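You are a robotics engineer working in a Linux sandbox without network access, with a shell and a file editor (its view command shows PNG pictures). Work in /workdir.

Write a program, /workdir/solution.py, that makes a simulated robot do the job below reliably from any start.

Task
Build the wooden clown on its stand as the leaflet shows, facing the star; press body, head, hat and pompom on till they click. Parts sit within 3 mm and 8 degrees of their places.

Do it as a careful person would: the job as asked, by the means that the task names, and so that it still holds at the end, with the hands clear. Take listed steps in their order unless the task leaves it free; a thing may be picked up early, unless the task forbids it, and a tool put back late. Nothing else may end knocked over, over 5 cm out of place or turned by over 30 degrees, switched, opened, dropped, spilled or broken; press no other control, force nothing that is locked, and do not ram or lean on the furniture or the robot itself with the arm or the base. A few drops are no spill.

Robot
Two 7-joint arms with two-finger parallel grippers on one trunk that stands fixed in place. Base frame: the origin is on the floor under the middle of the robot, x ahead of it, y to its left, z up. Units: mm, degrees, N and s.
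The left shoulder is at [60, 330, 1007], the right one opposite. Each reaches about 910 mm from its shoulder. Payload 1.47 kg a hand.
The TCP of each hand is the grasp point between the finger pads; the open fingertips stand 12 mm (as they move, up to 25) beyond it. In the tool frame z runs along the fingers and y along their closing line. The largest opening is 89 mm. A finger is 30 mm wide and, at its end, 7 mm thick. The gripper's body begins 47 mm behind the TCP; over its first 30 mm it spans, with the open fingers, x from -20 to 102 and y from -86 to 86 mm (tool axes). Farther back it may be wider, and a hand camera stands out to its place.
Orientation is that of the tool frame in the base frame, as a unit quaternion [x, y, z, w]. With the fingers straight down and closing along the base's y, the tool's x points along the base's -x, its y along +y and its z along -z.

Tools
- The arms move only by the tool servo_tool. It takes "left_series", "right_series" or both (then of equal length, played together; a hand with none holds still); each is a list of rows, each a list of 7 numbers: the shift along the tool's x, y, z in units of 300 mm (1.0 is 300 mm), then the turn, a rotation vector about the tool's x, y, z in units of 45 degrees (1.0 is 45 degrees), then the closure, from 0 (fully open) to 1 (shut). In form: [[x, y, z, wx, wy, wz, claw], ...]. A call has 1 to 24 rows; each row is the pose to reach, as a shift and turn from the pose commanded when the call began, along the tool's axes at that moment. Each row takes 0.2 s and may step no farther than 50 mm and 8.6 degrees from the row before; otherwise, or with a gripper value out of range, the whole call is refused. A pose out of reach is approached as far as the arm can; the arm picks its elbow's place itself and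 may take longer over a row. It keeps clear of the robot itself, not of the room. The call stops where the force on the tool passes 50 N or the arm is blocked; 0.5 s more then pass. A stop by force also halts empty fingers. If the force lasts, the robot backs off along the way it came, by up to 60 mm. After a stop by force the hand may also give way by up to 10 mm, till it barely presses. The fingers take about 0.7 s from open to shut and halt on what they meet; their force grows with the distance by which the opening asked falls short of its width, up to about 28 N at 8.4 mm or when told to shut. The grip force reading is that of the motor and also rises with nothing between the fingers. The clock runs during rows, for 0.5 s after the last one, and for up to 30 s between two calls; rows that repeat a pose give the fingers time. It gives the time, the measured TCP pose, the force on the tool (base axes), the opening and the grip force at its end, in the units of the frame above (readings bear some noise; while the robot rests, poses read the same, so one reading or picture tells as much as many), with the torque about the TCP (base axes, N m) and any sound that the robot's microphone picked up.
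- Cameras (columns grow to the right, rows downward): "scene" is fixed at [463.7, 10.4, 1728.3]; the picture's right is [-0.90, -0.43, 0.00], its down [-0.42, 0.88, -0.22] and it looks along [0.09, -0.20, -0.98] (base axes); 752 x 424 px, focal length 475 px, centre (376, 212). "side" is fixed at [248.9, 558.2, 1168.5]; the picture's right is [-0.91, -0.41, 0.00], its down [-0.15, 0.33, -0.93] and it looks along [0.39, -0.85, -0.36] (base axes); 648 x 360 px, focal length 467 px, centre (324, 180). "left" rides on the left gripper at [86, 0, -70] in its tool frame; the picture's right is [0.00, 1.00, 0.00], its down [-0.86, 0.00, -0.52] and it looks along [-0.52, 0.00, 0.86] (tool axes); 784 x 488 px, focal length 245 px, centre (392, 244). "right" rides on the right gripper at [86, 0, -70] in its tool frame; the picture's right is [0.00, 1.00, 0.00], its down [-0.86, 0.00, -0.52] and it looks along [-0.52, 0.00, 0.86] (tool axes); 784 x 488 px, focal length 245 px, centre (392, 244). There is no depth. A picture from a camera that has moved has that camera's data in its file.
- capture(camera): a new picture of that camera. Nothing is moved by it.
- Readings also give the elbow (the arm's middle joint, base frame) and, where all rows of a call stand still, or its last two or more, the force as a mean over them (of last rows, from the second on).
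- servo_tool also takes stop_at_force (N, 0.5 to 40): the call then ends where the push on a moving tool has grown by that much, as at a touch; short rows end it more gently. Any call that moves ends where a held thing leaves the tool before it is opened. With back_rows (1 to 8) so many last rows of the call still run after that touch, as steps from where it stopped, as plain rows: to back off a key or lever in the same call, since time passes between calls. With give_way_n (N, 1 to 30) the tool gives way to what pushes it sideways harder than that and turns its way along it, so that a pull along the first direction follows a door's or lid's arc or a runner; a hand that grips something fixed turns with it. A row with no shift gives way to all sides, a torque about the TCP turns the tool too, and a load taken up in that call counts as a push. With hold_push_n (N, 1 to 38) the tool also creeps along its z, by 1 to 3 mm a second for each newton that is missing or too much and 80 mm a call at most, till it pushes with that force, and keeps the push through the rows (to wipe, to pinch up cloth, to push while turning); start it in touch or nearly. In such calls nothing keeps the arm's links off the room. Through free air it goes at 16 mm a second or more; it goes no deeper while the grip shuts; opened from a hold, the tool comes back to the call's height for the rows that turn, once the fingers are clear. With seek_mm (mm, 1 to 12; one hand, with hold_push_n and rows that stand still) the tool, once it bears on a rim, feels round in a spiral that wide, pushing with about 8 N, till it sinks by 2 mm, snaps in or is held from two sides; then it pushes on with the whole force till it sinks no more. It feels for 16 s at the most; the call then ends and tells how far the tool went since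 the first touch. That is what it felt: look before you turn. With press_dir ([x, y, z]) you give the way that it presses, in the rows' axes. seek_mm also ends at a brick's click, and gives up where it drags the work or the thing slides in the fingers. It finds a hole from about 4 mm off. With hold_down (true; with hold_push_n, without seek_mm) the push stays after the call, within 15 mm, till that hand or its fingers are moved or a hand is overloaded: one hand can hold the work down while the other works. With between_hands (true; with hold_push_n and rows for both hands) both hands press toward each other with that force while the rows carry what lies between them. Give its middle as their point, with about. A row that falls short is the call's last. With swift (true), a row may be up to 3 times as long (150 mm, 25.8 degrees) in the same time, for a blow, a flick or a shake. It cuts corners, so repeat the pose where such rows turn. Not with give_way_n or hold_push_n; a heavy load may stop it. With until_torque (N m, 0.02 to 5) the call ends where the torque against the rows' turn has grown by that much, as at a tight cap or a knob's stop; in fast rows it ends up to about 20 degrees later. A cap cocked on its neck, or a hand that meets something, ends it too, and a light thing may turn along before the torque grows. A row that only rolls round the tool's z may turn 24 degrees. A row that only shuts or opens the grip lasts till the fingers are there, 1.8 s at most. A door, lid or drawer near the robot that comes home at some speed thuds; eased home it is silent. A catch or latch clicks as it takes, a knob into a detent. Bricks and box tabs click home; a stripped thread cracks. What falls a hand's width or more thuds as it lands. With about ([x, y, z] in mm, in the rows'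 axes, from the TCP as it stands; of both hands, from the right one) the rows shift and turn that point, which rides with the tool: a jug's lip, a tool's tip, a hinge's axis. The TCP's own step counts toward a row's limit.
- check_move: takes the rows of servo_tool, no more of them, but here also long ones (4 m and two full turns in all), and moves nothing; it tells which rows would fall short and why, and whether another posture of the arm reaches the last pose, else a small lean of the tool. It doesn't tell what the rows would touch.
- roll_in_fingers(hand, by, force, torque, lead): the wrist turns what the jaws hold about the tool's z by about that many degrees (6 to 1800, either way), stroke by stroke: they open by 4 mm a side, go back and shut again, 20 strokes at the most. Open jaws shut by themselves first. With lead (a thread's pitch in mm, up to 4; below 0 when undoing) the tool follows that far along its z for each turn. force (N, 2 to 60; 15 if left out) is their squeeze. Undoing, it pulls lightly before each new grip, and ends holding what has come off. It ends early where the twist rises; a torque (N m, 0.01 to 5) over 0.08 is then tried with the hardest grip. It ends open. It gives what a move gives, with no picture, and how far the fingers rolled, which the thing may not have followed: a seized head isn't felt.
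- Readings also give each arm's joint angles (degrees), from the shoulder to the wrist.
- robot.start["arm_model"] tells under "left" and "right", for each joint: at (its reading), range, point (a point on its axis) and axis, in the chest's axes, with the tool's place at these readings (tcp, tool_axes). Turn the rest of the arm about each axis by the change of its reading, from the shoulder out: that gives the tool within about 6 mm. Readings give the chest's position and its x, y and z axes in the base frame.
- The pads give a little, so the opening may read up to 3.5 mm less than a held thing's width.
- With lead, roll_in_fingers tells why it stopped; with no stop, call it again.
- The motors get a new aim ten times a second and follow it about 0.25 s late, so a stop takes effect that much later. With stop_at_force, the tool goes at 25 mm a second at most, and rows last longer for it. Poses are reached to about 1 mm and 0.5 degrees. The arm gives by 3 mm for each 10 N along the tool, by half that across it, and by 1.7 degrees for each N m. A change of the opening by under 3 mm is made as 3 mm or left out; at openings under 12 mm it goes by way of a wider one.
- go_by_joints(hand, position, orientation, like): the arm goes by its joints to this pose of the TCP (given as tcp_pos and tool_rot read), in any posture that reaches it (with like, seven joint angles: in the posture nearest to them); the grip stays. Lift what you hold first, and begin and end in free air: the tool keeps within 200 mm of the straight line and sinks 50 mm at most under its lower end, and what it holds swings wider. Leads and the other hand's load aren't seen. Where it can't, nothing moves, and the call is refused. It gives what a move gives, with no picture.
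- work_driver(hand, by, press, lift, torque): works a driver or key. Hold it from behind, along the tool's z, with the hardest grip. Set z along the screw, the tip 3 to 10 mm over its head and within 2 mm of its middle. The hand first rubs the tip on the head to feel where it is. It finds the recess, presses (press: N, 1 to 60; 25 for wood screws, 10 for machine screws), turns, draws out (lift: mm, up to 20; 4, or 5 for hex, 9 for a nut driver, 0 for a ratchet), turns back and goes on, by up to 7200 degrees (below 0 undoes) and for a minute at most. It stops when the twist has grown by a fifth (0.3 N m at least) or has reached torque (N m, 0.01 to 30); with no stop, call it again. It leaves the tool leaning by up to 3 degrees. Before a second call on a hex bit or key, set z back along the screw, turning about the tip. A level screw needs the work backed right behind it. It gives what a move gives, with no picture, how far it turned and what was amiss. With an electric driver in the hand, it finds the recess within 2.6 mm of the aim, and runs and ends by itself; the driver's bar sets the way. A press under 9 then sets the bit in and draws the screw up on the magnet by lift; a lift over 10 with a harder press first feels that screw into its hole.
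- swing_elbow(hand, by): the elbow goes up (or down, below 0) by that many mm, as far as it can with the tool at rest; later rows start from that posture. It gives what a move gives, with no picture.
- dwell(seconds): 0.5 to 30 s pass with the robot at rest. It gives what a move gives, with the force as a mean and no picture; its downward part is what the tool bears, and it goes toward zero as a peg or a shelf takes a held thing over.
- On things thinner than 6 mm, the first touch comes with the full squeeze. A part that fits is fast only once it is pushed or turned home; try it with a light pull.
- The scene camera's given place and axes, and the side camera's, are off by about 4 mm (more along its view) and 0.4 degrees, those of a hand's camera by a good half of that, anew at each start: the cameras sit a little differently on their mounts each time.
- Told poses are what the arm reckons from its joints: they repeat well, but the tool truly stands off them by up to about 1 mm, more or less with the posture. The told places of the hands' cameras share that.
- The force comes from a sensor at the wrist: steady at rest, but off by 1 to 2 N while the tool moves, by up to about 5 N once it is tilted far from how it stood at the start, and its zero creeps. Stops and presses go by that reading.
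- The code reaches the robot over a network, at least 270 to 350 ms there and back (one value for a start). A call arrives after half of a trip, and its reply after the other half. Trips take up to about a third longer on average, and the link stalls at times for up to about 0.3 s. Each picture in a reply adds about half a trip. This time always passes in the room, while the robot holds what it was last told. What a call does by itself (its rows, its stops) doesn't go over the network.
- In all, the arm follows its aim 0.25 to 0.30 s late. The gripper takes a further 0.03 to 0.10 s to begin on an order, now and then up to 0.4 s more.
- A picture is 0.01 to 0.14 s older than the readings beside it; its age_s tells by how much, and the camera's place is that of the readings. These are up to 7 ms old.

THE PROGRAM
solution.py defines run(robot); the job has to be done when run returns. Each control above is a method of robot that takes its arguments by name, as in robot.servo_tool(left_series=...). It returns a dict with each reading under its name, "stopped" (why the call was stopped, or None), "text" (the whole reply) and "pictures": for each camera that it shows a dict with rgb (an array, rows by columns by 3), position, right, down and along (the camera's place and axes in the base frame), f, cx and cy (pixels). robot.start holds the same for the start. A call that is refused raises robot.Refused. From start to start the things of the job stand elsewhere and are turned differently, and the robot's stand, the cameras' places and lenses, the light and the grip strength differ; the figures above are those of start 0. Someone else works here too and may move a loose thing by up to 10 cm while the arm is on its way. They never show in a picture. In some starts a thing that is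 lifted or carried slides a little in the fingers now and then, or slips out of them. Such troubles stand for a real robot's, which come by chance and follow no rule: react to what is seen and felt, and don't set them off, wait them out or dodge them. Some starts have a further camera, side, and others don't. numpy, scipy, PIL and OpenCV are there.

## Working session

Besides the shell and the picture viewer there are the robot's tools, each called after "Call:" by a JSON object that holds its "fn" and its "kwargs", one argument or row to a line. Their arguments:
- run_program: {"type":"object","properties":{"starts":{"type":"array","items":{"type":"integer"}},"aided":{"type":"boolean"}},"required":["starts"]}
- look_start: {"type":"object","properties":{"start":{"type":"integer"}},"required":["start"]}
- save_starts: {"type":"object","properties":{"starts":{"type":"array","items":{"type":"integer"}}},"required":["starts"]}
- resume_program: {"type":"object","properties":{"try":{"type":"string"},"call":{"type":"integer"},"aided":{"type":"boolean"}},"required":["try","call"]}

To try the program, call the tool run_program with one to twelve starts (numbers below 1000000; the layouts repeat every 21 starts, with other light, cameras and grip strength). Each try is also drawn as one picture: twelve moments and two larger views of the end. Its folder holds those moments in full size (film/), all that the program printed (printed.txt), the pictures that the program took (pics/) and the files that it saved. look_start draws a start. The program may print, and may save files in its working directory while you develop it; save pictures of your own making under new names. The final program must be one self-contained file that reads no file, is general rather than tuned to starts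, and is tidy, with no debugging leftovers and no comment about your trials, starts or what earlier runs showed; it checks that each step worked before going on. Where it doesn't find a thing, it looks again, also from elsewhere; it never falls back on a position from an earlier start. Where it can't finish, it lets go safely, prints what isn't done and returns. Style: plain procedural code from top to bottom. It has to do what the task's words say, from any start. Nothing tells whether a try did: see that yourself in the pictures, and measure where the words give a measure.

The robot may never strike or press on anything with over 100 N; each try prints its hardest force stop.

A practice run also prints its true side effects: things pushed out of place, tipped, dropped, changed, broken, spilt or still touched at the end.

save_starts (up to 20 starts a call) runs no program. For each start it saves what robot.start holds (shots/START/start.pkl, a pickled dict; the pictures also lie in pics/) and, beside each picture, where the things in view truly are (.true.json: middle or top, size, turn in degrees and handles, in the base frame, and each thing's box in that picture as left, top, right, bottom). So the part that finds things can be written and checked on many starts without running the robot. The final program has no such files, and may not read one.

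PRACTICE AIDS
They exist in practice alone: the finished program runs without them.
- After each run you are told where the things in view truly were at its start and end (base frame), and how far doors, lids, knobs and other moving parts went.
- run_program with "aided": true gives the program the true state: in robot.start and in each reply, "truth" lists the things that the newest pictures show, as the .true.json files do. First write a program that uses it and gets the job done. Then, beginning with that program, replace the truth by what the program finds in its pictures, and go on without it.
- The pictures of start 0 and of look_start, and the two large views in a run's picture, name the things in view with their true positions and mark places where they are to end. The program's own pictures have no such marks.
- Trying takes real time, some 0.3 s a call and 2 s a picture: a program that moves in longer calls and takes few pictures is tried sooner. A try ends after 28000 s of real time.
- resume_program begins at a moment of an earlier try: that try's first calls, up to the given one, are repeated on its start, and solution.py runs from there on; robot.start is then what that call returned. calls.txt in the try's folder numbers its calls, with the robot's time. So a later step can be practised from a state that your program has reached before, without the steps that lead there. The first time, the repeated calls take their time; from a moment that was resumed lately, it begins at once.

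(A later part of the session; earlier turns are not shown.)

Call:
{"fn": "run_program", "kwargs": {
  "starts": [145,146,147,148,149,150,151,152,153,154,155,156]
}}

```text
start 145: the program ran to its end; ended at 2102 s after 1207 calls; force stops 0; side effects: none; picture: runs/036_start145/film.png
truly, at the start (base frame, mm): doll stand middle [756.0, 7.0, 777.0], turned 45.0 degrees; clown shoe middle [667.0, -113.0, 747.0], turned -119.0 degrees; ankle frill middle [645.0, -61.0, 744.0], turned -110.0 degrees; striped leg bead middle [603.0, -11.0, 752.0], turned -124.0 degrees; clown arm middle [844.0, 162.0, 751.0], turned 102.0 degrees; clown shoe middle [631.0, -176.0, 747.0], turned -101.0 degrees; ankle frill middle [532.0, 47.0, 744.0], turned -51.0 degrees; striped leg bead middle [567.0, 181.0, 752.0], turned 113.0 degrees; clown arm middle [524.0, -235.0, 745.0], turned -51.0 degrees; neck ruff middle [585.0, -78.0, 744.0], turned 92.0 degrees; yarn hair ring middle [742.0, -211.0, 744.0], turned -34.0 degrees; wooden balloon middle [725.0, 117.0, 801.0], turned -90.0 degrees; clown body middle [688.0, -367.0, 759.0], turned 127.0 degrees; clown head middle [644.0, -238.0, 756.0], turned 52.0 degrees; clown hat middle [740.0, -140.0, 756.0], turned 129.0 degrees; pompom middle [551.0, -13.0, 748.0], turned -109.0 degrees
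truly, at the end (base frame, mm): doll stand middle [751.0, 5.0, 777.0], turned 46.0 degrees; clown shoe middle [748.0, -12.0, 760.0], turned 45.0 degrees; ankle frill middle [761.0, 16.0, 771.0], turned -26.0 degrees; striped leg bead middle [761.0, 16.0, 787.0], turned -22.0 degrees; clown arm middle [778.0, 31.0, 840.0], turned 45.0 degrees; clown shoe middle [768.0, 9.0, 760.0], turned 42.0 degrees; ankle frill middle [740.0, -6.0, 771.0], turned -82.0 degrees; striped leg bead middle [740.0, -6.0, 787.0], turned 102.0 degrees; clown arm middle [725.0, -22.0, 840.0], turned -135.0 degrees; neck ruff middle [750.0, 5.0, 857.0], turned 112.0 degrees; yarn hair ring middle [751.0, 5.0, 905.0], turned 72.0 degrees; wooden balloon middle [763.0, 56.0, 800.0], turned -130.0 degrees; clown body middle [751.0, 5.0, 837.0], turned 46.0 degrees; clown head middle [753.0, 3.0, 891.0], turned 46.0 degrees; clown hat middle [751.0, 5.0, 926.0], turned 165.0 degrees; pompom middle [751.0, 5.0, 943.0], turned -121.0 degrees
the hair slipped out of the right hand
the clown is built

start 146: the program ran to its end; ended at 2105 s after 1225 calls; force stops 0; side effects: none; picture: runs/036_start146/film.png
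truly, at the start (base frame, mm): doll stand middle [703.0, -6.0, 777.0], turned -180.0 degrees; clown shoe middle [692.0, -290.0, 747.0], turned 58.0 degrees; ankle frill middle [613.0, -188.0, 744.0], turned 169.0 degrees; striped leg bead middle [682.0, 182.0, 752.0], turned 55.0 degrees; clown arm middle [605.0, 187.0, 745.0], turned 75.0 degrees; clown shoe middle [646.0, -366.0, 747.0], turned -6.0 degrees; ankle frill middle [678.0, -100.0, 744.0], turned 98.0 degrees; striped leg bead middle [804.0, 134.0, 752.0], turned -25.0 degrees; clown arm middle [790.0, 33.0, 750.0], turned -28.0 degrees; neck ruff middle [558.0, 28.0, 744.0], turned 19.0 degrees; yarn hair ring middle [740.0, -118.0, 744.0], turned -171.0 degrees; wooden balloon middle [725.0, 117.0, 801.0], turned -90.0 degrees; clown body middle [580.0, -67.0, 759.0], turned -147.0 degrees; clown head middle [762.0, -182.0, 756.0], turned 32.0 degrees; clown hat middle [583.0, -279.0, 756.0], turned 169.0 degrees; pompom middle [663.0, -164.0, 748.0], turned 103.0 degrees
truly, at the end (base frame, mm): doll stand middle [703.0, -9.0, 777.0], turned -180.0 degrees; clown shoe middle [688.0, 1.0, 760.0], turned -179.0 degrees; ankle frill middle [718.0, -9.0, 771.0], turned 140.0 degrees; striped leg bead middle [688.0, -10.0, 787.0], turned 28.0 degrees; clown arm middle [665.0, -9.0, 840.0], turned 177.0 degrees; clown shoe middle [718.0, 0.0, 760.0], turned 179.0 degrees; ankle frill middle [688.0, -9.0, 771.0], turned -2.0 degrees; striped leg bead middle [717.0, -9.0, 787.0], turned 29.0 degrees; clown arm middle [741.0, -9.0, 840.0], turned 1.0 degrees; neck ruff middle [703.0, -9.0, 857.0], turned -70.0 degrees; yarn hair ring middle [704.0, -9.0, 905.0], turned -78.0 degrees; wooden balloon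 middle [657.0, -39.0, 800.0], turned -42.0 degrees; clown body middle [703.0, -9.0, 837.0], turned -179.0 degrees; clown head middle [703.0, -6.0, 891.0], turned -179.0 degrees; clown hat middle [703.0, -9.0, 926.0], turned -7.0 degrees; pompom middle [703.0, -8.0, 943.0], turned 108.0 degrees
the arm missed its peg
the arm missed its peg
the arm has slid in the fingers
the arm has slid in the fingers
the clown is built

start 147: the program ran to its end; ended at 1642 s after 1004 calls; force stops 0; side effects: none; picture: runs/036_start147/film.png
truly, at the start (base frame, mm): doll stand middle [660.0, -175.0, 777.0], turned -168.0 degrees; clown shoe middle [775.0, -90.0, 747.0], turned 135.0 degrees; ankle frill middle [559.0, -165.0, 744.0], turned 176.0 degrees; striped leg bead middle [650.0, 77.0, 752.0], turned -154.0 degrees; clown arm middle [504.0, -75.0, 745.0], turned -81.0 degrees; clown shoe middle [739.0, -407.0, 747.0], turned 143.0 degrees; ankle frill middle [565.0, -252.0, 744.0], turned 79.0 degrees; striped leg bead middle [513.0, -242.0, 752.0], turned -79.0 degrees; clown arm middle [568.0, 100.0, 745.0], turned 151.0 degrees; neck ruff middle [546.0, -413.0, 744.0], turned -92.0 degrees; yarn hair ring middle [740.0, -287.0, 744.0], turned -79.0 degrees; wooden balloon middle [725.0, 17.0, 801.0], turned -90.0 degrees; clown body middle [677.0, -62.0, 759.0], turned 81.0 degrees; clown head middle [631.0, -269.0, 756.0], turned 119.0 degrees; clown hat middle [541.0, -330.0, 756.0], turned 13.0 degrees; pompom middle [663.0, -442.0, 748.0], turned -4.0 degrees
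truly, at the end (base frame, mm): doll stand middle [660.0, -176.0, 777.0], turned -167.0 degrees; clown shoe middle [644.0, -170.0, 760.0], turned -166.0 degrees; ankle frill middle [646.0, -180.0, 771.0], turned -132.0 degrees; striped leg bead middle [675.0, -174.0, 787.0], turned 152.0 degrees; clown arm middle [697.0, -166.0, 840.0], turned 17.0 degrees; clown shoe middle [673.0, -163.0, 760.0], turned -167.0 degrees; ankle frill middle [676.0, -173.0, 771.0], turned 37.0 degrees; striped leg bead middle [646.0, -180.0, 787.0], turned 26.0 degrees; clown arm middle [624.0, -184.0, 840.0], turned -170.0 degrees; neck ruff middle [660.0, -176.0, 857.0], turned -9.0 degrees; yarn hair ring middle [660.0, -176.0, 905.0], turned 169.0 degrees; wooden balloon middle [623.0, -216.0, 800.0], turned 9.0 degrees; clown body middle [660.0, -176.0, 837.0], turned -166.0 degrees; clown head middle [660.0, -174.0, 891.0], turned -167.0 degrees; clown hat middle [661.0, -176.0, 926.0], turned 68.0 degrees; pompom middle [661.0, -176.0, 943.0], turned -169.0 degrees
the hat is not where it was
the clown is built

start 148: the program ran to its end; ended at 1691 s after 988 calls; force stops 0; side effects: none; picture: runs/036_start148/film.png
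truly, at the start (base frame, mm): doll stand middle [677.0, -168.0, 777.0], turned -107.0 degrees; clown shoe middle [760.0, -48.0, 747.0], turned -97.0 degrees; ankle frill middle [784.0, -197.0, 744.0], turned 35.0 degrees; striped leg bead middle [535.0, -209.0, 752.0], turned 138.0 degrees; clown arm middle [537.0, -249.0, 752.0], turned -148.0 degrees; clown shoe middle [581.0, -70.0, 747.0], turned 67.0 degrees; ankle frill middle [698.0, -68.0, 744.0], turned 155.0 degrees; striped leg bead middle [561.0, 91.0, 752.0], turned -44.0 degrees; clown arm middle [676.0, -383.0, 750.0], turned -13.0 degrees; neck ruff middle [534.0, -343.0, 744.0], turned 154.0 degrees; yarn hair ring middle [777.0, -475.0, 744.0], turned -125.0 degrees; wooden balloon middle [725.0, 17.0, 801.0], turned -90.0 degrees; clown body middle [672.0, -472.0, 759.0], turned 106.0 degrees; clown head middle [775.0, -343.0, 756.0], turned -22.0 degrees; clown hat middle [605.0, -387.0, 756.0], turned 151.0 degrees; pompom middle [654.0, -292.0, 748.0], turned 61.0 degrees
truly, at the end (base frame, mm): doll stand middle [675.0, -172.0, 777.0], turned -107.0 degrees; clown shoe middle [661.0, -184.0, 760.0], turned -108.0 degrees; ankle frill middle [679.0, -158.0, 771.0], turned 68.0 degrees; striped leg bead middle [670.0, -186.0, 787.0], turned 69.0 degrees; clown arm middle [663.0, -208.0, 840.0], turned -107.0 degrees; clown shoe middle [669.0, -155.0, 760.0], turned -108.0 degrees; ankle frill middle [671.0, -186.0, 771.0], turned -87.0 degrees; striped leg bead middle [679.0, -157.0, 787.0], turned 25.0 degrees; clown arm middle [686.0, -136.0, 840.0], turned 70.0 degrees; neck ruff middle [675.0, -172.0, 857.0], turned -68.0 degrees; yarn hair ring middle [674.0, -172.0, 905.0],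 turned 35.0 degrees; wooden balloon middle [690.0, -225.0, 800.0], turned 52.0 degrees; clown body middle [675.0, -172.0, 837.0], turned -107.0 degrees; clown head middle [672.0, -171.0, 891.0], turned -108.0 degrees; clown hat middle [675.0, -172.0, 926.0], turned 87.0 degrees; pompom middle [675.0, -172.0, 943.0], turned 91.0 degrees
the clown is built

start 149: the program ran to its end; ended at 1711 s after 1011 calls; force stops 0; side effects: none; picture: runs/036_start149/film.png
truly, at the start (base frame, mm): doll stand middle [680.0, -122.0, 777.0], turned -96.0 degrees; clown shoe middle [568.0, 151.0, 747.0], turned 13.0 degrees; ankle frill middle [528.0, -79.0, 744.0], turned 133.0 degrees; striped leg bead middle [815.0, 58.0, 752.0], turned -47.0 degrees; clown arm middle [615.0, -28.0, 750.0], turned 7.0 degrees; clown shoe middle [545.0, -156.0, 747.0], turned -36.0 degrees; ankle frill middle [582.0, -44.0, 744.0], turned 42.0 degrees; striped leg bead middle [682.0, -5.0, 752.0], turned -60.0 degrees; clown arm middle [726.0, -37.0, 750.0], turned -46.0 degrees; neck ruff middle [578.0, -306.0, 744.0], turned -85.0 degrees; yarn hair ring middle [585.0, -232.0, 744.0], turned -106.0 degrees; wooden balloon middle [725.0, 67.0, 801.0], turned -90.0 degrees; clown body middle [758.0, -255.0, 759.0], turned 90.0 degrees; clown head middle [713.0, -326.0, 756.0], turned 66.0 degrees; clown hat middle [548.0, -388.0, 756.0], turned 32.0 degrees; pompom middle [648.0, 124.0, 748.0], turned 103.0 degrees
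truly, at the end (base frame, mm): doll stand middle [682.0, -121.0, 777.0], turned -95.0 degrees; clown shoe middle [673.0, -105.0, 760.0], turned -96.0 degrees; ankle frill middle [684.0, -106.0, 771.0], turned -84.0 degrees; striped leg bead middle [681.0, -136.0, 787.0], turned -11.0 degrees; clown arm middle [679.0, -159.0, 840.0], turned -95.0 degrees; clown shoe middle [671.0, -135.0, 760.0], turned -95.0 degrees; ankle frill middle [680.0, -136.0, 771.0], turned 154.0 degrees; striped leg bead middle [684.0, -106.0, 787.0], turned 74.0 degrees; clown arm middle [685.0, -84.0, 840.0], turned 84.0 degrees; neck ruff middle [681.0, -121.0, 857.0], turned 50.0 degrees; yarn hair ring middle [682.0, -121.0, 905.0], turned -157.0 degrees; wooden balloon middle [706.0, -161.0, 800.0], turned 8.0 degrees; clown body middle [682.0, -121.0, 837.0], turned -95.0 degrees; clown head middle [679.0, -121.0, 891.0], turned -95.0 degrees; clown hat middle [682.0, -121.0, 926.0], turned -167.0 degrees; pompom middle [682.0, -121.0, 943.0], turned 59.0 degrees
the clown is built

start 150: the program ran to its end; ended at 1673 s after 1009 calls; force stops 1, the hardest at 50 N; side effects: none; picture: runs/036_start150/film.png
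truly, at the start (base frame, mm): doll stand middle [700.0, -95.0, 777.0], turned -90.0 degrees; clown shoe middle [631.0, -101.0, 747.0], turned 0.0 degrees; ankle frill middle [499.0, -104.0, 744.0], turned 89.0 degrees; striped leg bead middle [550.0, -195.0, 752.0], turned 173.0 degrees; clown arm middle [573.0, 175.0, 745.0], turned 116.0 degrees; clown shoe middle [777.0, 5.0, 747.0], turned 13.0 degrees; ankle frill middle [790.0, -111.0, 744.0], turned 124.0 degrees; striped leg bead middle [698.0, -230.0, 752.0], turned 25.0 degrees; clown arm middle [610.0, 106.0, 747.0], turned -3.0 degrees; neck ruff middle [688.0, -403.0, 744.0], turned -39.0 degrees; yarn hair ring middle [759.0, -294.0, 744.0], turned -136.0 degrees; wooden balloon middle [725.0, 67.0, 801.0], turned -90.0 degrees; clown body middle [571.0, -117.0, 759.0], turned 178.0 degrees; clown head middle [776.0, -229.0, 756.0], turned -41.0 degrees; clown hat middle [616.0, -296.0, 756.0], turned -162.0 degrees; pompom middle [764.0, -372.0, 748.0], turned 48.0 degrees
truly, at the end (base frame, mm): doll stand middle [701.0, -95.0, 777.0], turned -90.0 degrees; clown shoe middle [691.0, -79.0, 760.0], turned -90.0 degrees; ankle frill middle [701.0, -110.0, 771.0], turned -138.0 degrees; striped leg bead middle [701.0, -80.0, 787.0], turned 6.0 degrees; clown arm middle [701.0, -57.0, 840.0], turned 90.0 degrees; clown shoe middle [691.0, -110.0, 760.0], turned -90.0 degrees; ankle frill middle [701.0, -80.0, 771.0], turned -89.0 degrees; striped leg bead middle [701.0, -110.0, 787.0], turned 169.0 degrees; clown arm middle [700.0, -133.0, 840.0], turned -94.0 degrees; neck ruff middle [701.0, -95.0, 857.0], turned 104.0 degrees; yarn hair ring middle [700.0, -95.0, 905.0], turned -100.0 degrees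; wooden balloon middle [730.0, -133.0, 800.0], turned 13.0 degrees; clown body middle [701.0, -95.0, 837.0], turned -91.0 degrees; clown head middle [698.0, -95.0, 891.0], turned -89.0 degrees; clown hat middle [701.0, -95.0, 926.0], turned -64.0 degrees; pompom middle [701.0, -95.0, 943.0], turned 167.0 degrees
the right hand got no hold of the arm
the head has slid in the fingers
the clown is built

start 151: the program ran to its end; ended at 1487 s after 919 calls; force stops 0; side effects: none; picture: runs/036_start151/film.png
truly, at the start (base frame, mm): doll stand middle [698.0, -105.0, 777.0], turned 173.0 degrees; clown shoe middle [524.0, 100.0, 747.0], turned 141.0 degrees; ankle frill middle [537.0, -43.0, 744.0], turned -142.0 degrees; striped leg bead middle [692.0, 136.0, 752.0], turned -63.0 degrees; clown arm middle [759.0, 50.0, 750.0], turned -176.0 degrees; clown shoe middle [829.0, -401.0, 747.0], turned 166.0 degrees; ankle frill middle [581.0, -315.0, 744.0], turned 121.0 degrees; striped leg bead middle [569.0, 165.0, 752.0], turned 154.0 degrees; clown arm middle [636.0, -38.0, 750.0], turned 73.0 degrees; neck ruff middle [539.0, -379.0, 744.0], turned -173.0 degrees; yarn hair ring middle [551.0, -180.0, 744.0], turned 29.0 degrees; wooden balloon middle [725.0, 67.0, 801.0], turned -90.0 degrees; clown body middle [674.0, -209.0, 759.0], turned 86.0 degrees; clown head middle [765.0, -288.0, 756.0], turned -108.0 degrees; clown hat middle [658.0, -382.0, 756.0], turned -40.0 degrees; pompom middle [796.0, -59.0, 748.0], turned 101.0 degrees
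truly, at the end (base frame, mm): doll stand middle [699.0, -107.0, 777.0], turned 172.0 degrees; clown shoe middle [685.0, -95.0, 760.0], turned 172.0 degrees; ankle frill middle [684.0, -105.0, 771.0], turned 92.0 degrees; striped leg bead middle [683.0, -105.0, 787.0], turned -64.0 degrees; clown arm middle [661.0, -101.0, 840.0], turned 169.0 degrees; clown shoe middle [715.0, -99.0, 760.0], turned 171.0 degrees; ankle frill middle [714.0, -109.0, 771.0], turned 76.0 degrees; striped leg bead middle [713.0, -109.0, 787.0], turned 51.0 degrees; clown arm middle [736.0, -112.0, 840.0], turned -7.0 degrees; neck ruff middle [699.0, -106.0, 857.0], turned -126.0 degrees; yarn hair ring middle [699.0, -107.0, 905.0], turned -4.0 degrees; wooden balloon middle [654.0, -125.0, 800.0], turned -17.0 degrees; clown body middle [699.0, -107.0, 837.0], turned 172.0 degrees; clown head middle [699.0, -104.0, 891.0], turned 172.0 degrees; clown hat middle [699.0, -106.0, 926.0], turned 74.0 degrees; pompom middle [699.0, -106.0, 943.0], turned 63.0 degrees
the frill has slid in the fingers
the clown is built

start 152: the program ran to its end; ended at 2158 s after 1267 calls; force stops 0; side effects: none; picture: runs/036_start152/film.png
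truly, at the start (base frame, mm): doll stand middle [669.0, -18.0, 777.0], turned -80.0 degrees; clown shoe middle [545.0, -324.0, 747.0], turned 89.0 degrees; ankle frill middle [781.0, -59.0, 744.0], turned -60.0 degrees; striped leg bead middle [673.0, 180.0, 752.0], turned -120.0 degrees; clown arm middle [569.0, 57.0, 750.0], turned 125.0 degrees; clown shoe middle [797.0, -199.0, 747.0], turned 175.0 degrees; ankle frill middle [743.0, -185.0, 744.0], turned 81.0 degrees; striped leg bead middle [576.0, 176.0, 752.0], turned 77.0 degrees; clown arm middle [774.0, 105.0, 745.0], turned 171.0 degrees; neck ruff middle [613.0, -143.0, 744.0], turned 21.0 degrees; yarn hair ring middle [566.0, -216.0, 744.0], turned -176.0 degrees; wooden balloon middle [725.0, 117.0, 801.0], turned -90.0 degrees; clown body middle [643.0, -296.0, 759.0], turned -94.0 degrees; clown head middle [750.0, -292.0, 756.0], turned -152.0 degrees; clown hat middle [765.0, -110.0, 756.0], turned -74.0 degrees; pompom middle [588.0, 53.0, 748.0], turned 108.0 degrees
truly, at the end (base frame, mm): doll stand middle [669.0, -19.0, 777.0], turned -80.0 degrees; clown shoe middle [656.0, -6.0, 760.0], turned -81.0 degrees; ankle frill middle [672.0, -33.0, 771.0], turned -119.0 degrees; striped leg bead middle [671.0, -33.0, 787.0], turned 161.0 degrees; clown arm middle [676.0, -56.0, 840.0], turned -79.0 degrees; clown shoe middle [662.0, -35.0, 760.0], turned -80.0 degrees; ankle frill middle [666.0, -3.0, 771.0], turned 153.0 degrees; striped leg bead middle [666.0, -4.0, 787.0], turned -87.0 degrees; clown arm middle [662.0, 18.0, 840.0], turned 100.0 degrees; neck ruff middle [669.0, -19.0, 857.0], turned 111.0 degrees; yarn hair ring middle [669.0, -19.0, 905.0], turned -66.0 degrees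; wooden balloon middle [707.0, -50.0, 800.0], turned 27.0 degrees; clown body middle [669.0, -19.0, 837.0], turned -79.0 degrees; clown head middle [666.0, -19.0, 891.0], turned -80.0 degrees; clown hat middle [669.0, -19.0, 926.0], turned -29.0 degrees; pompom middle [669.0, -19.0, 943.0], turned 119.0 degrees
the right hand got no hold of the shoe
the shoe slipped out of the right hand
the balloon has slid in the fingers
the clown is built

start 153: the program ran to its end; ended at 1766 s after 1002 calls; force stops 0; side effects: none; picture: runs/036_start153/film.png
truly, at the start (base frame, mm): doll stand middle [726.0, -87.0, 777.0], turned -112.0 degrees; clown shoe middle [730.0, 54.0, 747.0], turned -53.0 degrees; ankle frill middle [539.0, 210.0, 744.0], turned -160.0 degrees; striped leg bead middle [622.0, 188.0, 752.0], turned 95.0 degrees; clown arm middle [551.0, 17.0, 751.0], turned -8.0 degrees; clown shoe middle [792.0, 56.0, 747.0], turned -134.0 degrees; ankle frill middle [599.0, -30.0, 744.0], turned -104.0 degrees; striped leg bead middle [769.0, -213.0, 752.0], turned -173.0 degrees; clown arm middle [566.0, -17.0, 752.0], turned 114.0 degrees; neck ruff middle [584.0, -174.0, 744.0], turned -121.0 degrees; yarn hair ring middle [620.0, -385.0, 744.0], turned -45.0 degrees; wooden balloon middle [725.0, 117.0, 801.0], turned -90.0 degrees; clown body middle [717.0, -344.0, 759.0], turned 173.0 degrees; clown head middle [555.0, -270.0, 756.0], turned 72.0 degrees; clown hat middle [657.0, -219.0, 756.0], turned 1.0 degrees; pompom middle [674.0, 47.0, 748.0], turned -152.0 degrees
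truly, at the end (base frame, mm): doll stand middle [726.0, -88.0, 777.0], turned -113.0 degrees; clown shoe middle [710.0, -98.0, 760.0], turned -114.0 degrees; ankle frill middle [720.0, -102.0, 771.0], turned 132.0 degrees; striped leg bead middle [720.0, -102.0, 787.0], turned 126.0 degrees; clown arm middle [711.0, -123.0, 840.0], turned -113.0 degrees; clown shoe middle [722.0, -70.0, 760.0], turned -114.0 degrees; ankle frill middle [731.0, -74.0, 771.0], turned -53.0 degrees; striped leg bead middle [732.0, -74.0, 787.0], turned -147.0 degrees; clown arm middle [741.0, -54.0, 840.0], turned 66.0 degrees; neck ruff middle [725.0, -88.0, 857.0], turned -5.0 degrees; yarn hair ring middle [726.0, -87.0, 905.0], turned 46.0 degrees; wooden balloon middle [738.0, -138.0, 800.0], turned 2.0 degrees; clown body middle [726.0, -88.0, 837.0], turned -113.0 degrees; clown head middle [723.0, -87.0, 891.0], turned -113.0 degrees; clown hat middle [726.0, -88.0, 926.0], turned 142.0 degrees; pompom middle [727.0, -87.0, 943.0], turned -113.0 degrees
the clown is built

start 154: the program ran to its end; ended at 1903 s after 1070 calls; force stops 0; side effects: none; picture: runs/036_start154/film.png
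truly, at the start (base frame, mm): doll stand middle [631.0, -70.0, 777.0], turned 158.0 degrees; clown shoe middle [518.0, -112.0, 747.0], turned -65.0 degrees; ankle frill middle [632.0, -171.0, 744.0], turned -98.0 degrees; striped leg bead middle [592.0, 30.0, 752.0], turned -10.0 degrees; clown arm middle [530.0, 112.0, 745.0], turned -9.0 degrees; clown shoe middle [768.0, -54.0, 747.0], turned -170.0 degrees; ankle frill middle [755.0, -305.0, 744.0], turned 45.0 degrees; striped leg bead middle [781.0, -168.0, 752.0], turned -26.0 degrees; clown arm middle [639.0, 124.0, 750.0], turned 70.0 degrees; neck ruff middle [527.0, -270.0, 744.0], turned -81.0 degrees; yarn hair ring middle [539.0, -342.0, 744.0], turned -176.0 degrees; wooden balloon middle [725.0, 67.0, 801.0], turned -90.0 degrees; clown body middle [790.0, 21.0, 759.0], turned -2.0 degrees; clown head middle [606.0, -265.0, 756.0], turned 174.0 degrees; clown hat middle [705.0, -173.0, 756.0], turned 108.0 degrees; pompom middle [715.0, -390.0, 748.0], turned -99.0 degrees
truly, at the end (base frame, mm): doll stand middle [626.0, -70.0, 777.0], turned 158.0 degrees; clown shoe middle [644.0, -67.0, 760.0], turned 158.0 degrees; ankle frill middle [640.0, -76.0, 771.0], turned -175.0 degrees; striped leg bead middle [640.0, -76.0, 787.0], turned 55.0 degrees; clown arm middle [661.0, -85.0, 840.0], turned -23.0 degrees; clown shoe middle [616.0, -56.0, 760.0], turned 158.0 degrees; ankle frill middle [612.0, -65.0, 771.0], turned 130.0 degrees; striped leg bead middle [613.0, -65.0, 787.0], turned -23.0 degrees; clown arm middle [592.0, -55.0, 840.0], turned 157.0 degrees; neck ruff middle [626.0, -70.0, 857.0], turned -58.0 degrees; yarn hair ring middle [627.0, -69.0, 905.0], turned 162.0 degrees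; wooden balloon middle [580.0, -82.0, 800.0], turned -48.0 degrees; clown body middle [626.0, -70.0, 837.0], turned 158.0 degrees; clown head middle [628.0, -67.0, 891.0], turned 158.0 degrees; clown hat middle [627.0, -69.0, 926.0], turned 117.0 degrees; pompom middle [627.0, -69.0, 943.0], turned 14.0 degrees
the body has slid in the fingers
the clown is built

start 155: the program ran to its end; ended at 1678 s after 967 calls; force stops 0; side effects: none; picture: runs/036_start155/film.png
truly, at the start (base frame, mm): doll stand middle [700.0, -45.0, 777.0], turned -90.0 degrees; clown shoe middle [532.0, -30.0, 747.0], turned -112.0 degrees; ankle frill middle [757.0, 46.0, 744.0], turned 51.0 degrees; striped leg bead middle [603.0, -167.0, 752.0], turned -131.0 degrees; clown arm middle [629.0, -257.0, 745.0], turned 43.0 degrees; clown shoe middle [668.0, -142.0, 747.0], turned 74.0 degrees; ankle frill middle [665.0, 190.0, 744.0], turned 106.0 degrees; striped leg bead middle [616.0, 52.0, 752.0], turned -128.0 degrees; clown arm middle [578.0, -12.0, 745.0], turned 38.0 degrees; neck ruff middle [762.0, -195.0, 744.0], turned -171.0 degrees; yarn hair ring middle [597.0, -34.0, 744.0], turned -3.0 degrees; wooden balloon middle [725.0, 117.0, 801.0], turned -90.0 degrees; clown body middle [637.0, -326.0, 759.0], turned -154.0 degrees; clown head middle [772.0, -46.0, 756.0], turned -122.0 degrees; clown hat middle [750.0, -295.0, 756.0], turned 22.0 degrees; pompom middle [510.0, 89.0, 748.0], turned 103.0 degrees
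truly, at the end (base frame, mm): doll stand middle [695.0, -49.0, 777.0], turned -91.0 degrees; clown shoe middle [686.0, -63.0, 760.0], turned -92.0 degrees; ankle frill middle [696.0, -33.0, 771.0], turned 127.0 degrees; striped leg bead middle [696.0, -64.0, 787.0], turned 17.0 degrees; clown arm middle [695.0, -86.0, 840.0], turned -90.0 degrees; clown shoe middle [685.0, -34.0, 760.0], turned -90.0 degrees; ankle frill middle [695.0, -64.0, 771.0], turned 141.0 degrees; striped leg bead middle [696.0, -33.0, 787.0], turned -133.0 degrees; clown arm middle [696.0, -11.0, 840.0], turned 91.0 degrees; neck ruff middle [696.0, -48.0, 857.0], turned -112.0 degrees; yarn hair ring middle [696.0, -48.0, 905.0], turned -88.0 degrees; wooden balloon middle [719.0, -94.0, 800.0], turned -42.0 degrees; clown body middle [695.0, -49.0, 837.0], turned -91.0 degrees; clown head middle [693.0, -48.0, 891.0], turned -91.0 degrees; clown hat middle [697.0, -48.0, 926.0], turned 137.0 degrees; pompom middle [697.0, -48.0, 943.0], turned 45.0 degrees
the clown is built

start 156: the program ran to its end; ended at 1720 s after 998 calls; force stops 0; side effects: none; picture: runs/036_start156/film.png
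truly, at the start (base frame, mm): doll stand middle [706.0, -52.0, 777.0], turned -92.0 degrees; clown shoe middle [568.0, -361.0, 747.0], turned 70.0 degrees; ankle frill middle [596.0, -208.0, 744.0], turned 27.0 degrees; striped leg bead middle [629.0, -121.0, 752.0], turned 100.0 degrees; clown arm middle [756.0, 69.0, 745.0], turned -135.0 degrees; clown shoe middle [705.0, -143.0, 747.0], turned 89.0 degrees; ankle frill middle [527.0, -141.0, 744.0], turned -56.0 degrees; striped leg bead middle [567.0, -58.0, 752.0], turned -111.0 degrees; clown arm middle [586.0, 179.0, 750.0], turned 4.0 degrees; neck ruff middle [681.0, -313.0, 744.0], turned 120.0 degrees; yarn hair ring middle [785.0, -309.0, 744.0], turned 75.0 degrees; wooden balloon middle [725.0, 117.0, 801.0], turned -90.0 degrees; clown body middle [815.0, -104.0, 759.0], turned 149.0 degrees; clown head middle [702.0, -185.0, 756.0], turned 73.0 degrees; clown hat middle [774.0, -240.0, 756.0], turned 171.0 degrees; pompom middle [628.0, 41.0, 748.0], turned -1.0 degrees
truly, at the end (base frame, mm): doll stand middle [707.0, -50.0, 777.0], turned -93.0 degrees; clown shoe middle [696.0, -65.0, 760.0], turned -93.0 degrees; ankle frill middle [707.0, -36.0, 771.0], turned 51.0 degrees; striped leg bead middle [705.0, -66.0, 787.0], turned 132.0 degrees; clown arm middle [704.0, -88.0, 840.0], turned -95.0 degrees; clown shoe middle [698.0, -34.0, 760.0], turned -93.0 degrees; ankle frill middle [706.0, -66.0, 771.0], turned 91.0 degrees; striped leg bead middle [708.0, -36.0, 787.0], turned -70.0 degrees; clown arm middle [708.0, -13.0, 840.0], turned 88.0 degrees; neck ruff middle [706.0, -50.0, 857.0], turned -110.0 degrees; yarn hair ring middle [707.0, -50.0, 905.0], turned 142.0 degrees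; wooden balloon middle [735.0, -95.0, 800.0], turned -4.0 degrees; clown body middle [707.0, -50.0, 837.0], turned -93.0 degrees; clown head middle [704.0, -50.0, 891.0], turned -93.0 degrees; clown hat middle [708.0, -51.0, 926.0], turned -112.0 degrees; pompom middle [708.0, -51.0, 943.0], turned 61.0 degrees
the clown is built
```

```bash
cd /workdir; cp -r src src_036; grep -l EXCEPTION runs/036_*/log.txt; grep -n -E "STOPPED|leant|blocked|force on" runs/036_*/log.txt | cut -c1-250; ./lg 036_start146 1 | grep -v -E "route|spin " | awk '/== arm/{f=1} f{print; n++} n>125{exit}' | cut -c1-190
```

```text
runs/036_start145/log.txt:1822:[1922|217] glide left [708.2 127.9 814.8] err [ 1.1 -1.3  0.1] F [0.6 0.5 0.5] w 4.8 stopped in row 1 (left hand): the force on the tool changed by as much as was asked; the c
runs/036_start145/log.txt:1868:[1968|221] glide left [756.1  71.7 824. ] err [-0.2  0.1  6.6] F [-0.9  0.   0.9] w 4.8 stopped in row 7 (left hand): the force on the tool changed by as much as was asked; the c
runs/036_start145/log.txt:1869:[1970|221] glide left [756.4  71.8 824. ] err [0.1 0.2 6.6] F [-0.7 -0.2  0.8] w 4.8 stopped in row 4 (left hand): the force on the tool changed by as much as was asked; the c
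runs/036_start145/log.txt:1871:[1973|221] glide left [755.9  71.8 823.9] err [ 0.  -0.2  6.5] F [-0.5 -0.4  0.5] w 4.8 stopped in row 6 (left hand): the force on the tool changed by as much as was asked; the c
runs/036_start145/log.txt:1872:[1975|221] glide left [755.4  72.  824.2] err [-0.5 -0.   6.8] F [-0.5 -0.4  0.6] w 4.8 stopped in row 4 (left hand): the force on the tool changed by as much as was asked; the c
runs/036_start145/log.txt:1874:[1978|221] glide left [756.6  70.5 824. ] err [ 0.3 -0.4  6.6] F [-0.4 -0.1  0.8] w 4.8 stopped in row 6 (left hand): the force on the tool changed by as much as was asked; the c
runs/036_start145/log.txt:1875:[1980|221] glide left [756.8  70.9 824. ] err [0.5 0.  6.6] F [-0.5 -0.3  1.1] w 4.8 stopped in row 4 (left hand): the force on the tool changed by as much as was asked; the c
runs/036_start145/log.txt:1877:[1984|221] glide left [757.4  72.7 823.4] err [0.6 0.3 6. ] F [-0.6  0.1  0.2] w 4.8 stopped in row 6 (left hand): the force on the tool changed by as much as was asked; the c
runs/036_start146/log.txt:598:[616|84] glide left [689.9  -6.4 841.6] err [0.6 0.1 3.9] F [ 0.3  0.  -0.1] w 25.6 stopped in row 7 (left hand): the force on the tool changed by as much as was asked; the c
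runs/036_start146/log.txt:937:[965|120] glide left [657.6 -17.3 875.4] err [0.1 0.6 5.3] F [0.4 0.5 1.1] w 13.4 stopped in row 7 (left hand): the force on the tool changed by as much as was asked; the c
runs/036_start146/log.txt:938:[967|120] glide left [657.3 -17.9 875.2] err [-0.2 -0.   5.1] F [0.5 0.4 1.6] w 13.4 stopped in row 4 (left hand): the force on the tool changed by as much as was asked; the c
runs/036_start146/log.txt:1095:[1143|149] glide left [ 559.3 -176.3  771.5] err [ 0.1 -0.2  0.5] F [ 0.1 -0.1  1.1] w 13.1 stopped in row 8 (left hand): the force on the tool changed by as much as was asked; the c
runs/036_start147/log.txt:1200:[1114|142] glide right [ 660.9 -193.   893. ] err [0.  0.2 1.5] F [-0.3 -0.4  1.1] w 45.2 stopped in row 8 (right hand): the force on the tool changed by as much as was asked; the 
runs/036_start147/log.txt:1204:[1118|142] glide right [ 660.9 -193.1  890. ] err [0.  0.1 4.7] F [ 0.  -0.3  0.9] w 45.2 stopped in row 2 (right hand): the force on the tool changed by as much as was asked; the 
runs/036_start147/log.txt:1205:[1119|142] glide right [ 661.1 -193.2  889.9] err [0.2 0.  4.6] F [-0.2 -0.6  0.5] w 45.2 stopped in row 2 (right hand): the force on the tool changed by as much as was asked; the 
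runs/036_start147/log.txt:1484:[1396|173] glide right [ 662.7 -176.9  967.5] err [0.5 0.7 0.7] F [0.1 0.  1.2] w 17.2 stopped in row 8 (right hand): the force on the tool changed by as much as was asked; the 
runs/036_start148/log.txt:1207:[1250|149] glide left [ 674.6 -171.4  905.3] err [-0.  -0.3  4.6] F [ 0.8 -0.5  2.5] w 46.1 stopped in row 3 (left hand): the force on the tool changed by as much as was asked; the c
runs/036_start149/log.txt:1277:[1289|163] glide left [ 672.8 -126.1  902.6] err [ 0.6 -0.1  5. ] F [-1.6  1.4  4.3] w 46.0 stopped in row 2 (left hand): the force on the tool changed by as much as was asked; the c
runs/036_start150/log.txt:919:[901|117] glide right [574.3 153.2 779.5] err [2.1 1.2 6.7] F [ 0.8 -0.6  4.6] w 0.0 stopped in row 1 (right hand): the force on the tool passed its limit at 50 N (the reading
runs/036_start150/log.txt:1275:[1279|169] glide left [700.5 -95.6 906. ] err [ 0.5 -0.5  5. ] F [ 0.9  0.1 -1. ] w 45.9 stopped in row 3 (left hand): the force on the tool changed by as much as was asked; the c
runs/036_start151/log.txt:570:[522|63] glide right [ 715.1 -106.8  842.3] err [0.5 0.1 3.7] F [-0.1  0.2  0.5] w 25.7 stopped in row 8 (right hand): the force on the tool changed by as much as was asked; the 
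runs/036_start151/log.txt:1140:[1063|123] glide right [ 691.6 -120.6  888.7] err [-0.5  0.5  1.4] F [-0.4  0.4  0.9] w 45.2 stopped in row 8 (right hand): the force on the tool changed by as much as was asked; the 
runs/036_start151/log.txt:1144:[1067|123] glide right [ 691.6 -120.7  885.5] err [-0.5  0.4  4.4] F [-0.6  0.2  1.1] w 45.2 stopped in row 2 (right hand): the force on the tool changed by as much as was asked; the 
runs/036_start151/log.txt:1145:[1068|123] glide right [ 691.8 -120.7  885.5] err [-0.3  0.4  4.4] F [-0.6  0.4  1. ] w 45.2 stopped in row 2 (right hand): the force on the tool changed by as much as was asked; the 
runs/036_start152/log.txt:918:[916|132] glide left [785.2 100.6 780.9] err [-0.1 -0.3  3.6] F [1.6 0.8 0.5] w 0.0 stopped in row 4 (left hand): the force on the tool changed by as much as was asked; the c
runs/036_start152/log.txt:919:[917|132] glide left [785.3 100.4 780.9] err [ 0.  -0.5  3.6] F [1.4 0.8 0.3] w 0.0 stopped in row 2 (left hand): the force on the tool changed by as much as was asked; the c
runs/036_start152/log.txt:981:[1000|151] glide left [793.2 118.1 781.6] err [-0.2 -0.4  4.4] F [1.7 0.9 0.6] w 0.0 stopped in row 4 (left hand): the force on the tool changed by as much as was asked; the c
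runs/036_start152/log.txt:982:[1001|151] glide left [793.3 118.1 781.4] err [-0.1 -0.4  4.2] F [1.5 1.  0.8] w 0.0 stopped in row 3 (left hand): the force on the tool changed by as much as was asked; the c
runs/036_start152/log.txt:1543:[1585|225] glide left [670.4 -11.2 903.9] err [0.1 0.1 5.1] F [ 0.8  0.2 -1.9] w 45.2 stopped in row 3 (left hand): the force on the tool changed by as much as was asked; the c
runs/036_start152/log.txt:1544:[1586|225] glide left [670.3 -11.4 903.9] err [ 0.  -0.1  5.1] F [ 0.5  0.6 -2.4] w 45.2 stopped in row 2 (left hand): the force on the tool changed by as much as was asked; the c
runs/036_start153/log.txt:150:[165|37] glide right [614.8 -98.4 769.6] err [ 0.7 -0.   1.1] F [-0.2 -0.3  1.3] w 20.8 stopped in row 6 (right hand): the force on the tool changed by as much as was asked; the 
runs/036_start154/log.txt:1235:[1328|153] glide left [612.3 -78.5 894.2] err [0.5 0.1 1.6] F [0.3 0.  0.7] w 45.2 stopped in row 8 (left hand): the force on the tool changed by as much as was asked; the c
runs/036_start154/log.txt:1239:[1332|153] glide left [611.6 -78.2 890.9] err [-0.2  0.4  4.5] F [0.2 0.2 0.6] w 45.2 stopped in row 3 (left hand): the force on the tool changed by as much as was asked; the c
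runs/036_start154/log.txt:1240:[1334|153] glide left [611.7 -78.3 891. ] err [-0.1  0.3  4.6] F [0.2 0.4 0.4] w 45.2 stopped in row 2 (left hand): the force on the tool changed by as much as was asked; the c
runs/036_start155/log.txt:1155:[1203|211] glide left [696.1 -48.  908.6] err [-0.4 -0.1  6.6] F [-0.1 -1.   0.6] w 46.0 stopped in row 3 (left hand): the force on the tool changed by as much as was asked; the c
runs/036_start155/log.txt:1156:[1204|211] glide left [696.2 -48.1 908.6] err [-0.3 -0.2  6.6] F [-0.4 -0.8  0.9] w 46.0 stopped in row 2 (left hand): the force on the tool changed by as much as was asked; the c
runs/036_start155/log.txt:1173:[1212|212] glide left [696.5 -48.6 906.2] err [-0.1 -0.1  4.4] F [-0.1 -0.7  1.4] w 46.0 stopped in row 3 (left hand): the force on the tool changed by as much as was asked; the c
runs/036_start156/log.txt:1552:[1612|212] glide right [706.  122.1 791.6] err [ 1.8 -2.   0.8] F [ 1.9 -0.5  1.6] w 4.8 stopped in row 1 (right hand): the force on the tool changed by as much as was asked; the 
[159|38] == arm pick left tilt 28 width 13.6
[171|38] still there? arm support 0.90 of 125 moved [-0.1 -0. 0.1] [0.3 0.2 0. ] 
[179|38] gripped arm opening 14.1 of 13.6
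[181|38] hold arm 1 support 0.57 of 122 score 0.98 shift [-0.1 0.1 -0. ] turn [-0.4 -0.2 -0.2] marked 0.13
[181|38] == arm set down left tilt 28 width 13.6
[192|39] hold arm 1 support 0.74 of 121 score 1.12 shift [-1.3 0.1 0.8] turn [-4.2 -3.4 -2.9] LOOSE marked 0.12
[200|39] still there? arm support 0.87 of 124 moved [ 1.7 0.8 -0.1] [-1.4 0.2 -2. ] 
[200|41] plan shoe right total 6.1 first 4.1 grips 768 33
[200|41] == shoe pick right tilt 0 width 40.9
[216|41] still there? shoe support 0.87 of 107 moved [-0.5 -0.3 -0. ] [-0. -0. 0.4] 
[221|41] gripped shoe opening 40.6 of 40.9
[224|41] hold shoe 1 support 0.94 of 140 score 1.62 shift [-0.8 -0.1 0.1] turn [ 0.2 -0.2 -0.2] 
[224|41] == shoe mount right tilt 0 width 40.9
[231|42] still there? stand support 0.90 of 228 moved [ 0. -0.4 0. ] [-0. 0. 0.2] 
[250|44] hold shoe 3 support 0.95 of 334 score 1.55 shift [-0.5 -0.3 -0.2] turn [-0.3 0.3 -0.9] 
[250|44] fitted shoe 0.95/333 stand 0.91/636 
[250|44] line up: shift [ 1.1 -0.9 -10.6] swing 1.1
[253|44] hold shoe 2 support 0.95 of 233 score 1.65 shift [-0.3 0.1 0.3] turn [-0.2 -0.6 0.2] 
[253|44] fitted shoe 0.94/233 stand 0.89/399 
[253|44] line up: shift [-0. 0.1 0.5] swing 0.7
[259|44] entered at tap 0
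[263|44] hold shoe 2 support 0.90 of 148 score 1.47 shift [ 0.3 -0.2 -1. ] turn [ 1. 0.5 -0.1] 
[263|44] fitted shoe 0.89/146 stand 0.90/376 
[268|44] fitted shoe 0.93/145 stand 0.90/433 
[268|48] plan shoe right total 24.3 first 1.2 grips 768 104
[268|48] == shoe pick right tilt 30 width 20.8
[286|48] still there? shoe support 0.82 of 97 moved [-0.2 -0.1 -0. ] [ 0. -0. 2.6] 
[293|49] gripped shoe opening 20.8 of 20.8
[295|49] hold shoe 1 support 0.91 of 108 score 1.47 shift [-1. 0.1 1. ] turn [-0.4 -0.2 0.6] 
[295|49] == shoe pass left tilt 150 width 23.0
[295|50] meeting [660.9 66.1 935. ] cost 12.8 60
[295|51] meeting [646.3 10.6 889.6] cost 11.8 224
[295|52] meeting [651.8 -0.4 878.6] cost 10.9 205
[317|54] hold shoe 2 support 0.94 of 192 score 1.42 shift [0.3 0. 0. ] turn [-0.3 0.9 0.5] 
[325|54] gripped shoe opening 22.7 of 23.0
[329|54] hold shoe 2 support 0.88 of 185 score 1.35 shift [-0.3 0.1 0.1] turn [-0.2 0.3 -0.2] 
[329|54] == shoe pass right tilt 15 width 40.9
[329|56] meeting [656.3 11. 889.9] cost 7.3 101
[329|56] meeting [654.4 -7.4 878.2] cost 6.8 234
[329|57] meeting [636.6 9.6 851.6] cost 6.5 242
[349|58] hold shoe 2 support 0.84 of 183 score 1.34 shift [ 0.1 -0. -0. ] turn [-0.2 -0.1 0.3] 
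[356|58] gripped shoe opening 40.6 of 40.9
[359|58] hold shoe 2 support 0.90 of 198 score 1.46 shift [ 0.7 -0.4 0.5] turn [ 0.2 -0.5 0.4] 
[359|58] == shoe mount right tilt 15 width 40.9
[373|59] still there? stand support 0.80 of 143 moved [ 0.1 -0.2 0. ] [-0. -0. 0.1] 
[387|60] hold shoe 3 support 0.91 of 298 score 1.60 shift [-1.3 0.1 -0.4] turn [-0.2 1.4 1.2] 
[387|60] fitted shoe 0.92/300 stand 0.90/523 
[387|60] line up: shift [ 2.6 -0.3 -10.7] swing 1.8
[391|61] hold shoe 2 support 0.87 of 197 score 1.51 shift [-0.6 -0.1 0.2] turn [ 0.3 -0.3 -1.4] 
[391|61] fitted shoe 0.89/198 stand 0.86/310 
[391|61] line up: shift [0.8 0.7 0.7] swing 2.0
[397|61] entered at tap 0
[400|61] hold shoe 2 support 0.87 of 139 score 1.31 shift [ 0.7 0. -0.4] turn [-0.7 -0.3 1.6] 
[400|61] fitted shoe 0.84/141 stand 0.88/277 
[406|61] fitted shoe 0.92/124 stand 0.89/391 
[406|65] plan frill right total 2.0 first 1.4 grips 192 20
[406|65] == frill pick right tilt 15 width 25.8
[427|66] still there? frill support 0.78 of 75 moved [ 0.2 -0.5 -0. ] [ 0. -0. -0.1] 
[433|66] gripped frill opening 25.6 of 25.8
[436|66] hold frill 1 support 0.61 of 79 score 0.70 shift [0.7 0.1 0.5] turn [ 0.1 -0.2 -0. ] 
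[436|66] == frill mount right tilt 15 width 25.8
[443|67] still there? stand support 0.89 of 194 moved [-0. -0. -0.] [-0. 0. 0.1] 
[455|69] hold frill 3 support 0.48 of 169 score 0.57 shift [1.3 0.1 1.1] turn [-0.1 0.1 -0. ] 
[455|69] fitted frill 0.53/166 stand 0.90/562 
[455|69] line up: shift [ -1.5 -0.6 -10.1] swing 0.5
[459|69] hold frill 2 support 0.52 of 122 score 0.43 shift [-0.6 0. 0.4] turn [-0.3 -0.3 -0.1] 
[459|69] fitted frill 0.52/122 stand 0.88/341 
[459|69] line up: shift [ 1. -0. 0.8] swing 0.6
[465|69] entered at tap 0
[468|70] hold frill 2 support 0.47 of 92 score 0.57 shift [-0.4 0.2 0.5] turn [0.1 0.8 0. ] 
[468|70] fitted frill 0.44/90 stand 0.86/406 
[473|70] fitted frill 0.77/89 stand 0.88/387 
[473|72] plan frill right total 2.2 first 1.4 grips 192 20
[473|72] == frill pick right tilt 60 width 25.8
[494|72] still there? frill support 0.78 of 75 moved [ 0.4 -0.7 -0. ] [-0. 0. -0.1] 
[501|72] gripped frill opening 25.9 of 25.8
[503|73] hold frill 1 support 0.70 of 89 score 0.98 shift [ 0.5 -0.1 0.6] turn [-0. -0.1 0. ] 
[503|73] == frill mount right tilt 60 width 25.8
[516|74] still there? stand support 0.87 of 89 moved [-0.2 -0. 0. ] [-0. 0. -0.1] 
[532|76] hold frill 3 support 0.85 of 163 score 1.27 shift [ 0.6 -0.3 0.7] turn [-0. 0.3 0. ] 
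[532|76] fitted frill 0.85/166 stand 0.94/355 
[532|76] line up: shift [-0.1 0.5 -9.9] swing 0.4
[536|76] hold frill 2 support 0.86 of 132 score 1.23 shift [ 0. 0. -0.1] turn [-0.1 0.1 -0.1] 
[536|76] fitted frill 0.85/133 stand 0.90/158 
[536|76] line up: shift [0.5 0.3 0.3] swing 0.8
[542|76] entered at tap 0
[545|76] hold frill 2 support 0.73 of 101 score 0.98 shift [-0. 0.3 -0.3] turn [ 0. -0.9 -0.1] 
[545|76] fitted frill 0.76/106 stand 0.94/260 
[550|76] fitted frill 0.83/103 stand 0.93/303 
[550|80] plan bead left total 1.2 first 0.8 grips 192 22
[550|80] == bead pick left tilt 15 width 25.6
[573|81] still there? bead support 0.69 of 169 moved [ 0.4 0.6 -0. ] [-0. 0. 0.4] 
[579|81] gripped bead opening 25.6 of 25.6
[581|81] hold bead 1 support 0.74 of 250 score 1.35 shift [-0.3 -0.1 0. ] turn [0.3 0. 0. ] 
[581|81] == bead mount left tilt 15 width 25.6
[591|82] still there? stand support 0.92 of 310 moved [1.1 1.1 0. ] [ 0. -0. 0.] 
[606|83] hold bead 3 support 0.81 of 596 score 1.39 shift [-0.1 0. -0.2] turn [0.3 0.2 0. ] 
[606|83] fitted bead 0.80/592 stand 0.96/550 
[606|83] line up: shift [ 1. 0.4 -11.4] swing 0.3
[610|84] hold bead 2 support 0.81 of 369 score 1.44 shift [-0.6 -0.1 0.6] turn [ 0.3 -0.8 0. ] 
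[610|84] fitted bead 0.81/370 stand 0.96/330 
[610|84] line up: shift [ 0.5 1.3 -0.3] swing 1.3
[618|84] entered at tap 0
[620|84] hold bead 2 support 0.79 of 300 score 1.31 shift [-0.1 -0. 0.6] turn [-0.1 0.5 0.1] 
[620|84] fitted bead 0.79/300 stand 0.95/253 
[625|84] fitted bead 0.76/295 stand 0.95/306 
[625|85] plan bead left total 1.8 first 1.1 grips 192 6
[625|85] == bead pick left tilt 30 width 25.6
[643|85] still there? bead support 0.66 of 162 moved [0.3 0.7 0. ] [ 0. 0. -0.1] 
[648|85] gripped bead opening 25.6 of 25.6
[651|85] hold bead 1 support 0.75 of 219 score 1.42 shift [-0.1 0. -0.1] turn [-0. -0.8 -0. ] 
[651|85] == bead mount left tilt 30 width 25.6
[662|87] still there? stand support 0.88 of 132 moved [ 0.7 -0.2 0. ] [0. 0. 0.3] 
[679|88] hold bead 3 support 0.76 of 411 score 1.16 shift [-0.2 0. 0. ] turn [ 0.3 -0.3 0.2] 
[679|88] fitted bead 0.75/408 stand 0.93/383 
[679|88] line up: shift [ -0.1 0.5 -10.2] swing 0.8
[683|89] hold bead 2 support 0.68 of 238 score 1.08 shift [-0.3 -0.1 0.3] turn [-0.2 -0.4 -0.1] 
[683|89] fitted bead 0.69/237 stand 0.91/201 
[683|89] line up: shift [-0.6 0.8 0.1] swing 1.1
[690|89] entered at tap 0
[692|90] hold bead 2 support 0.67 of 183 score 1.03 shift [-0.4 0. 0.7] turn [-0.3 0.5 -0.1] 
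[692|90] fitted bead 0.68/178 stand 0.92/177 
[697|90] fitted bead 0.76/328 stand 0.89/202 
[732|92] fitted shoe 0.81/201 stand 0.91/324 
[732|92] fitted shoe 0.82/150 stand 0.93/324 
[757|98] inspected body score 1.55 
```

View /workdir/runs/036_start146/film.png

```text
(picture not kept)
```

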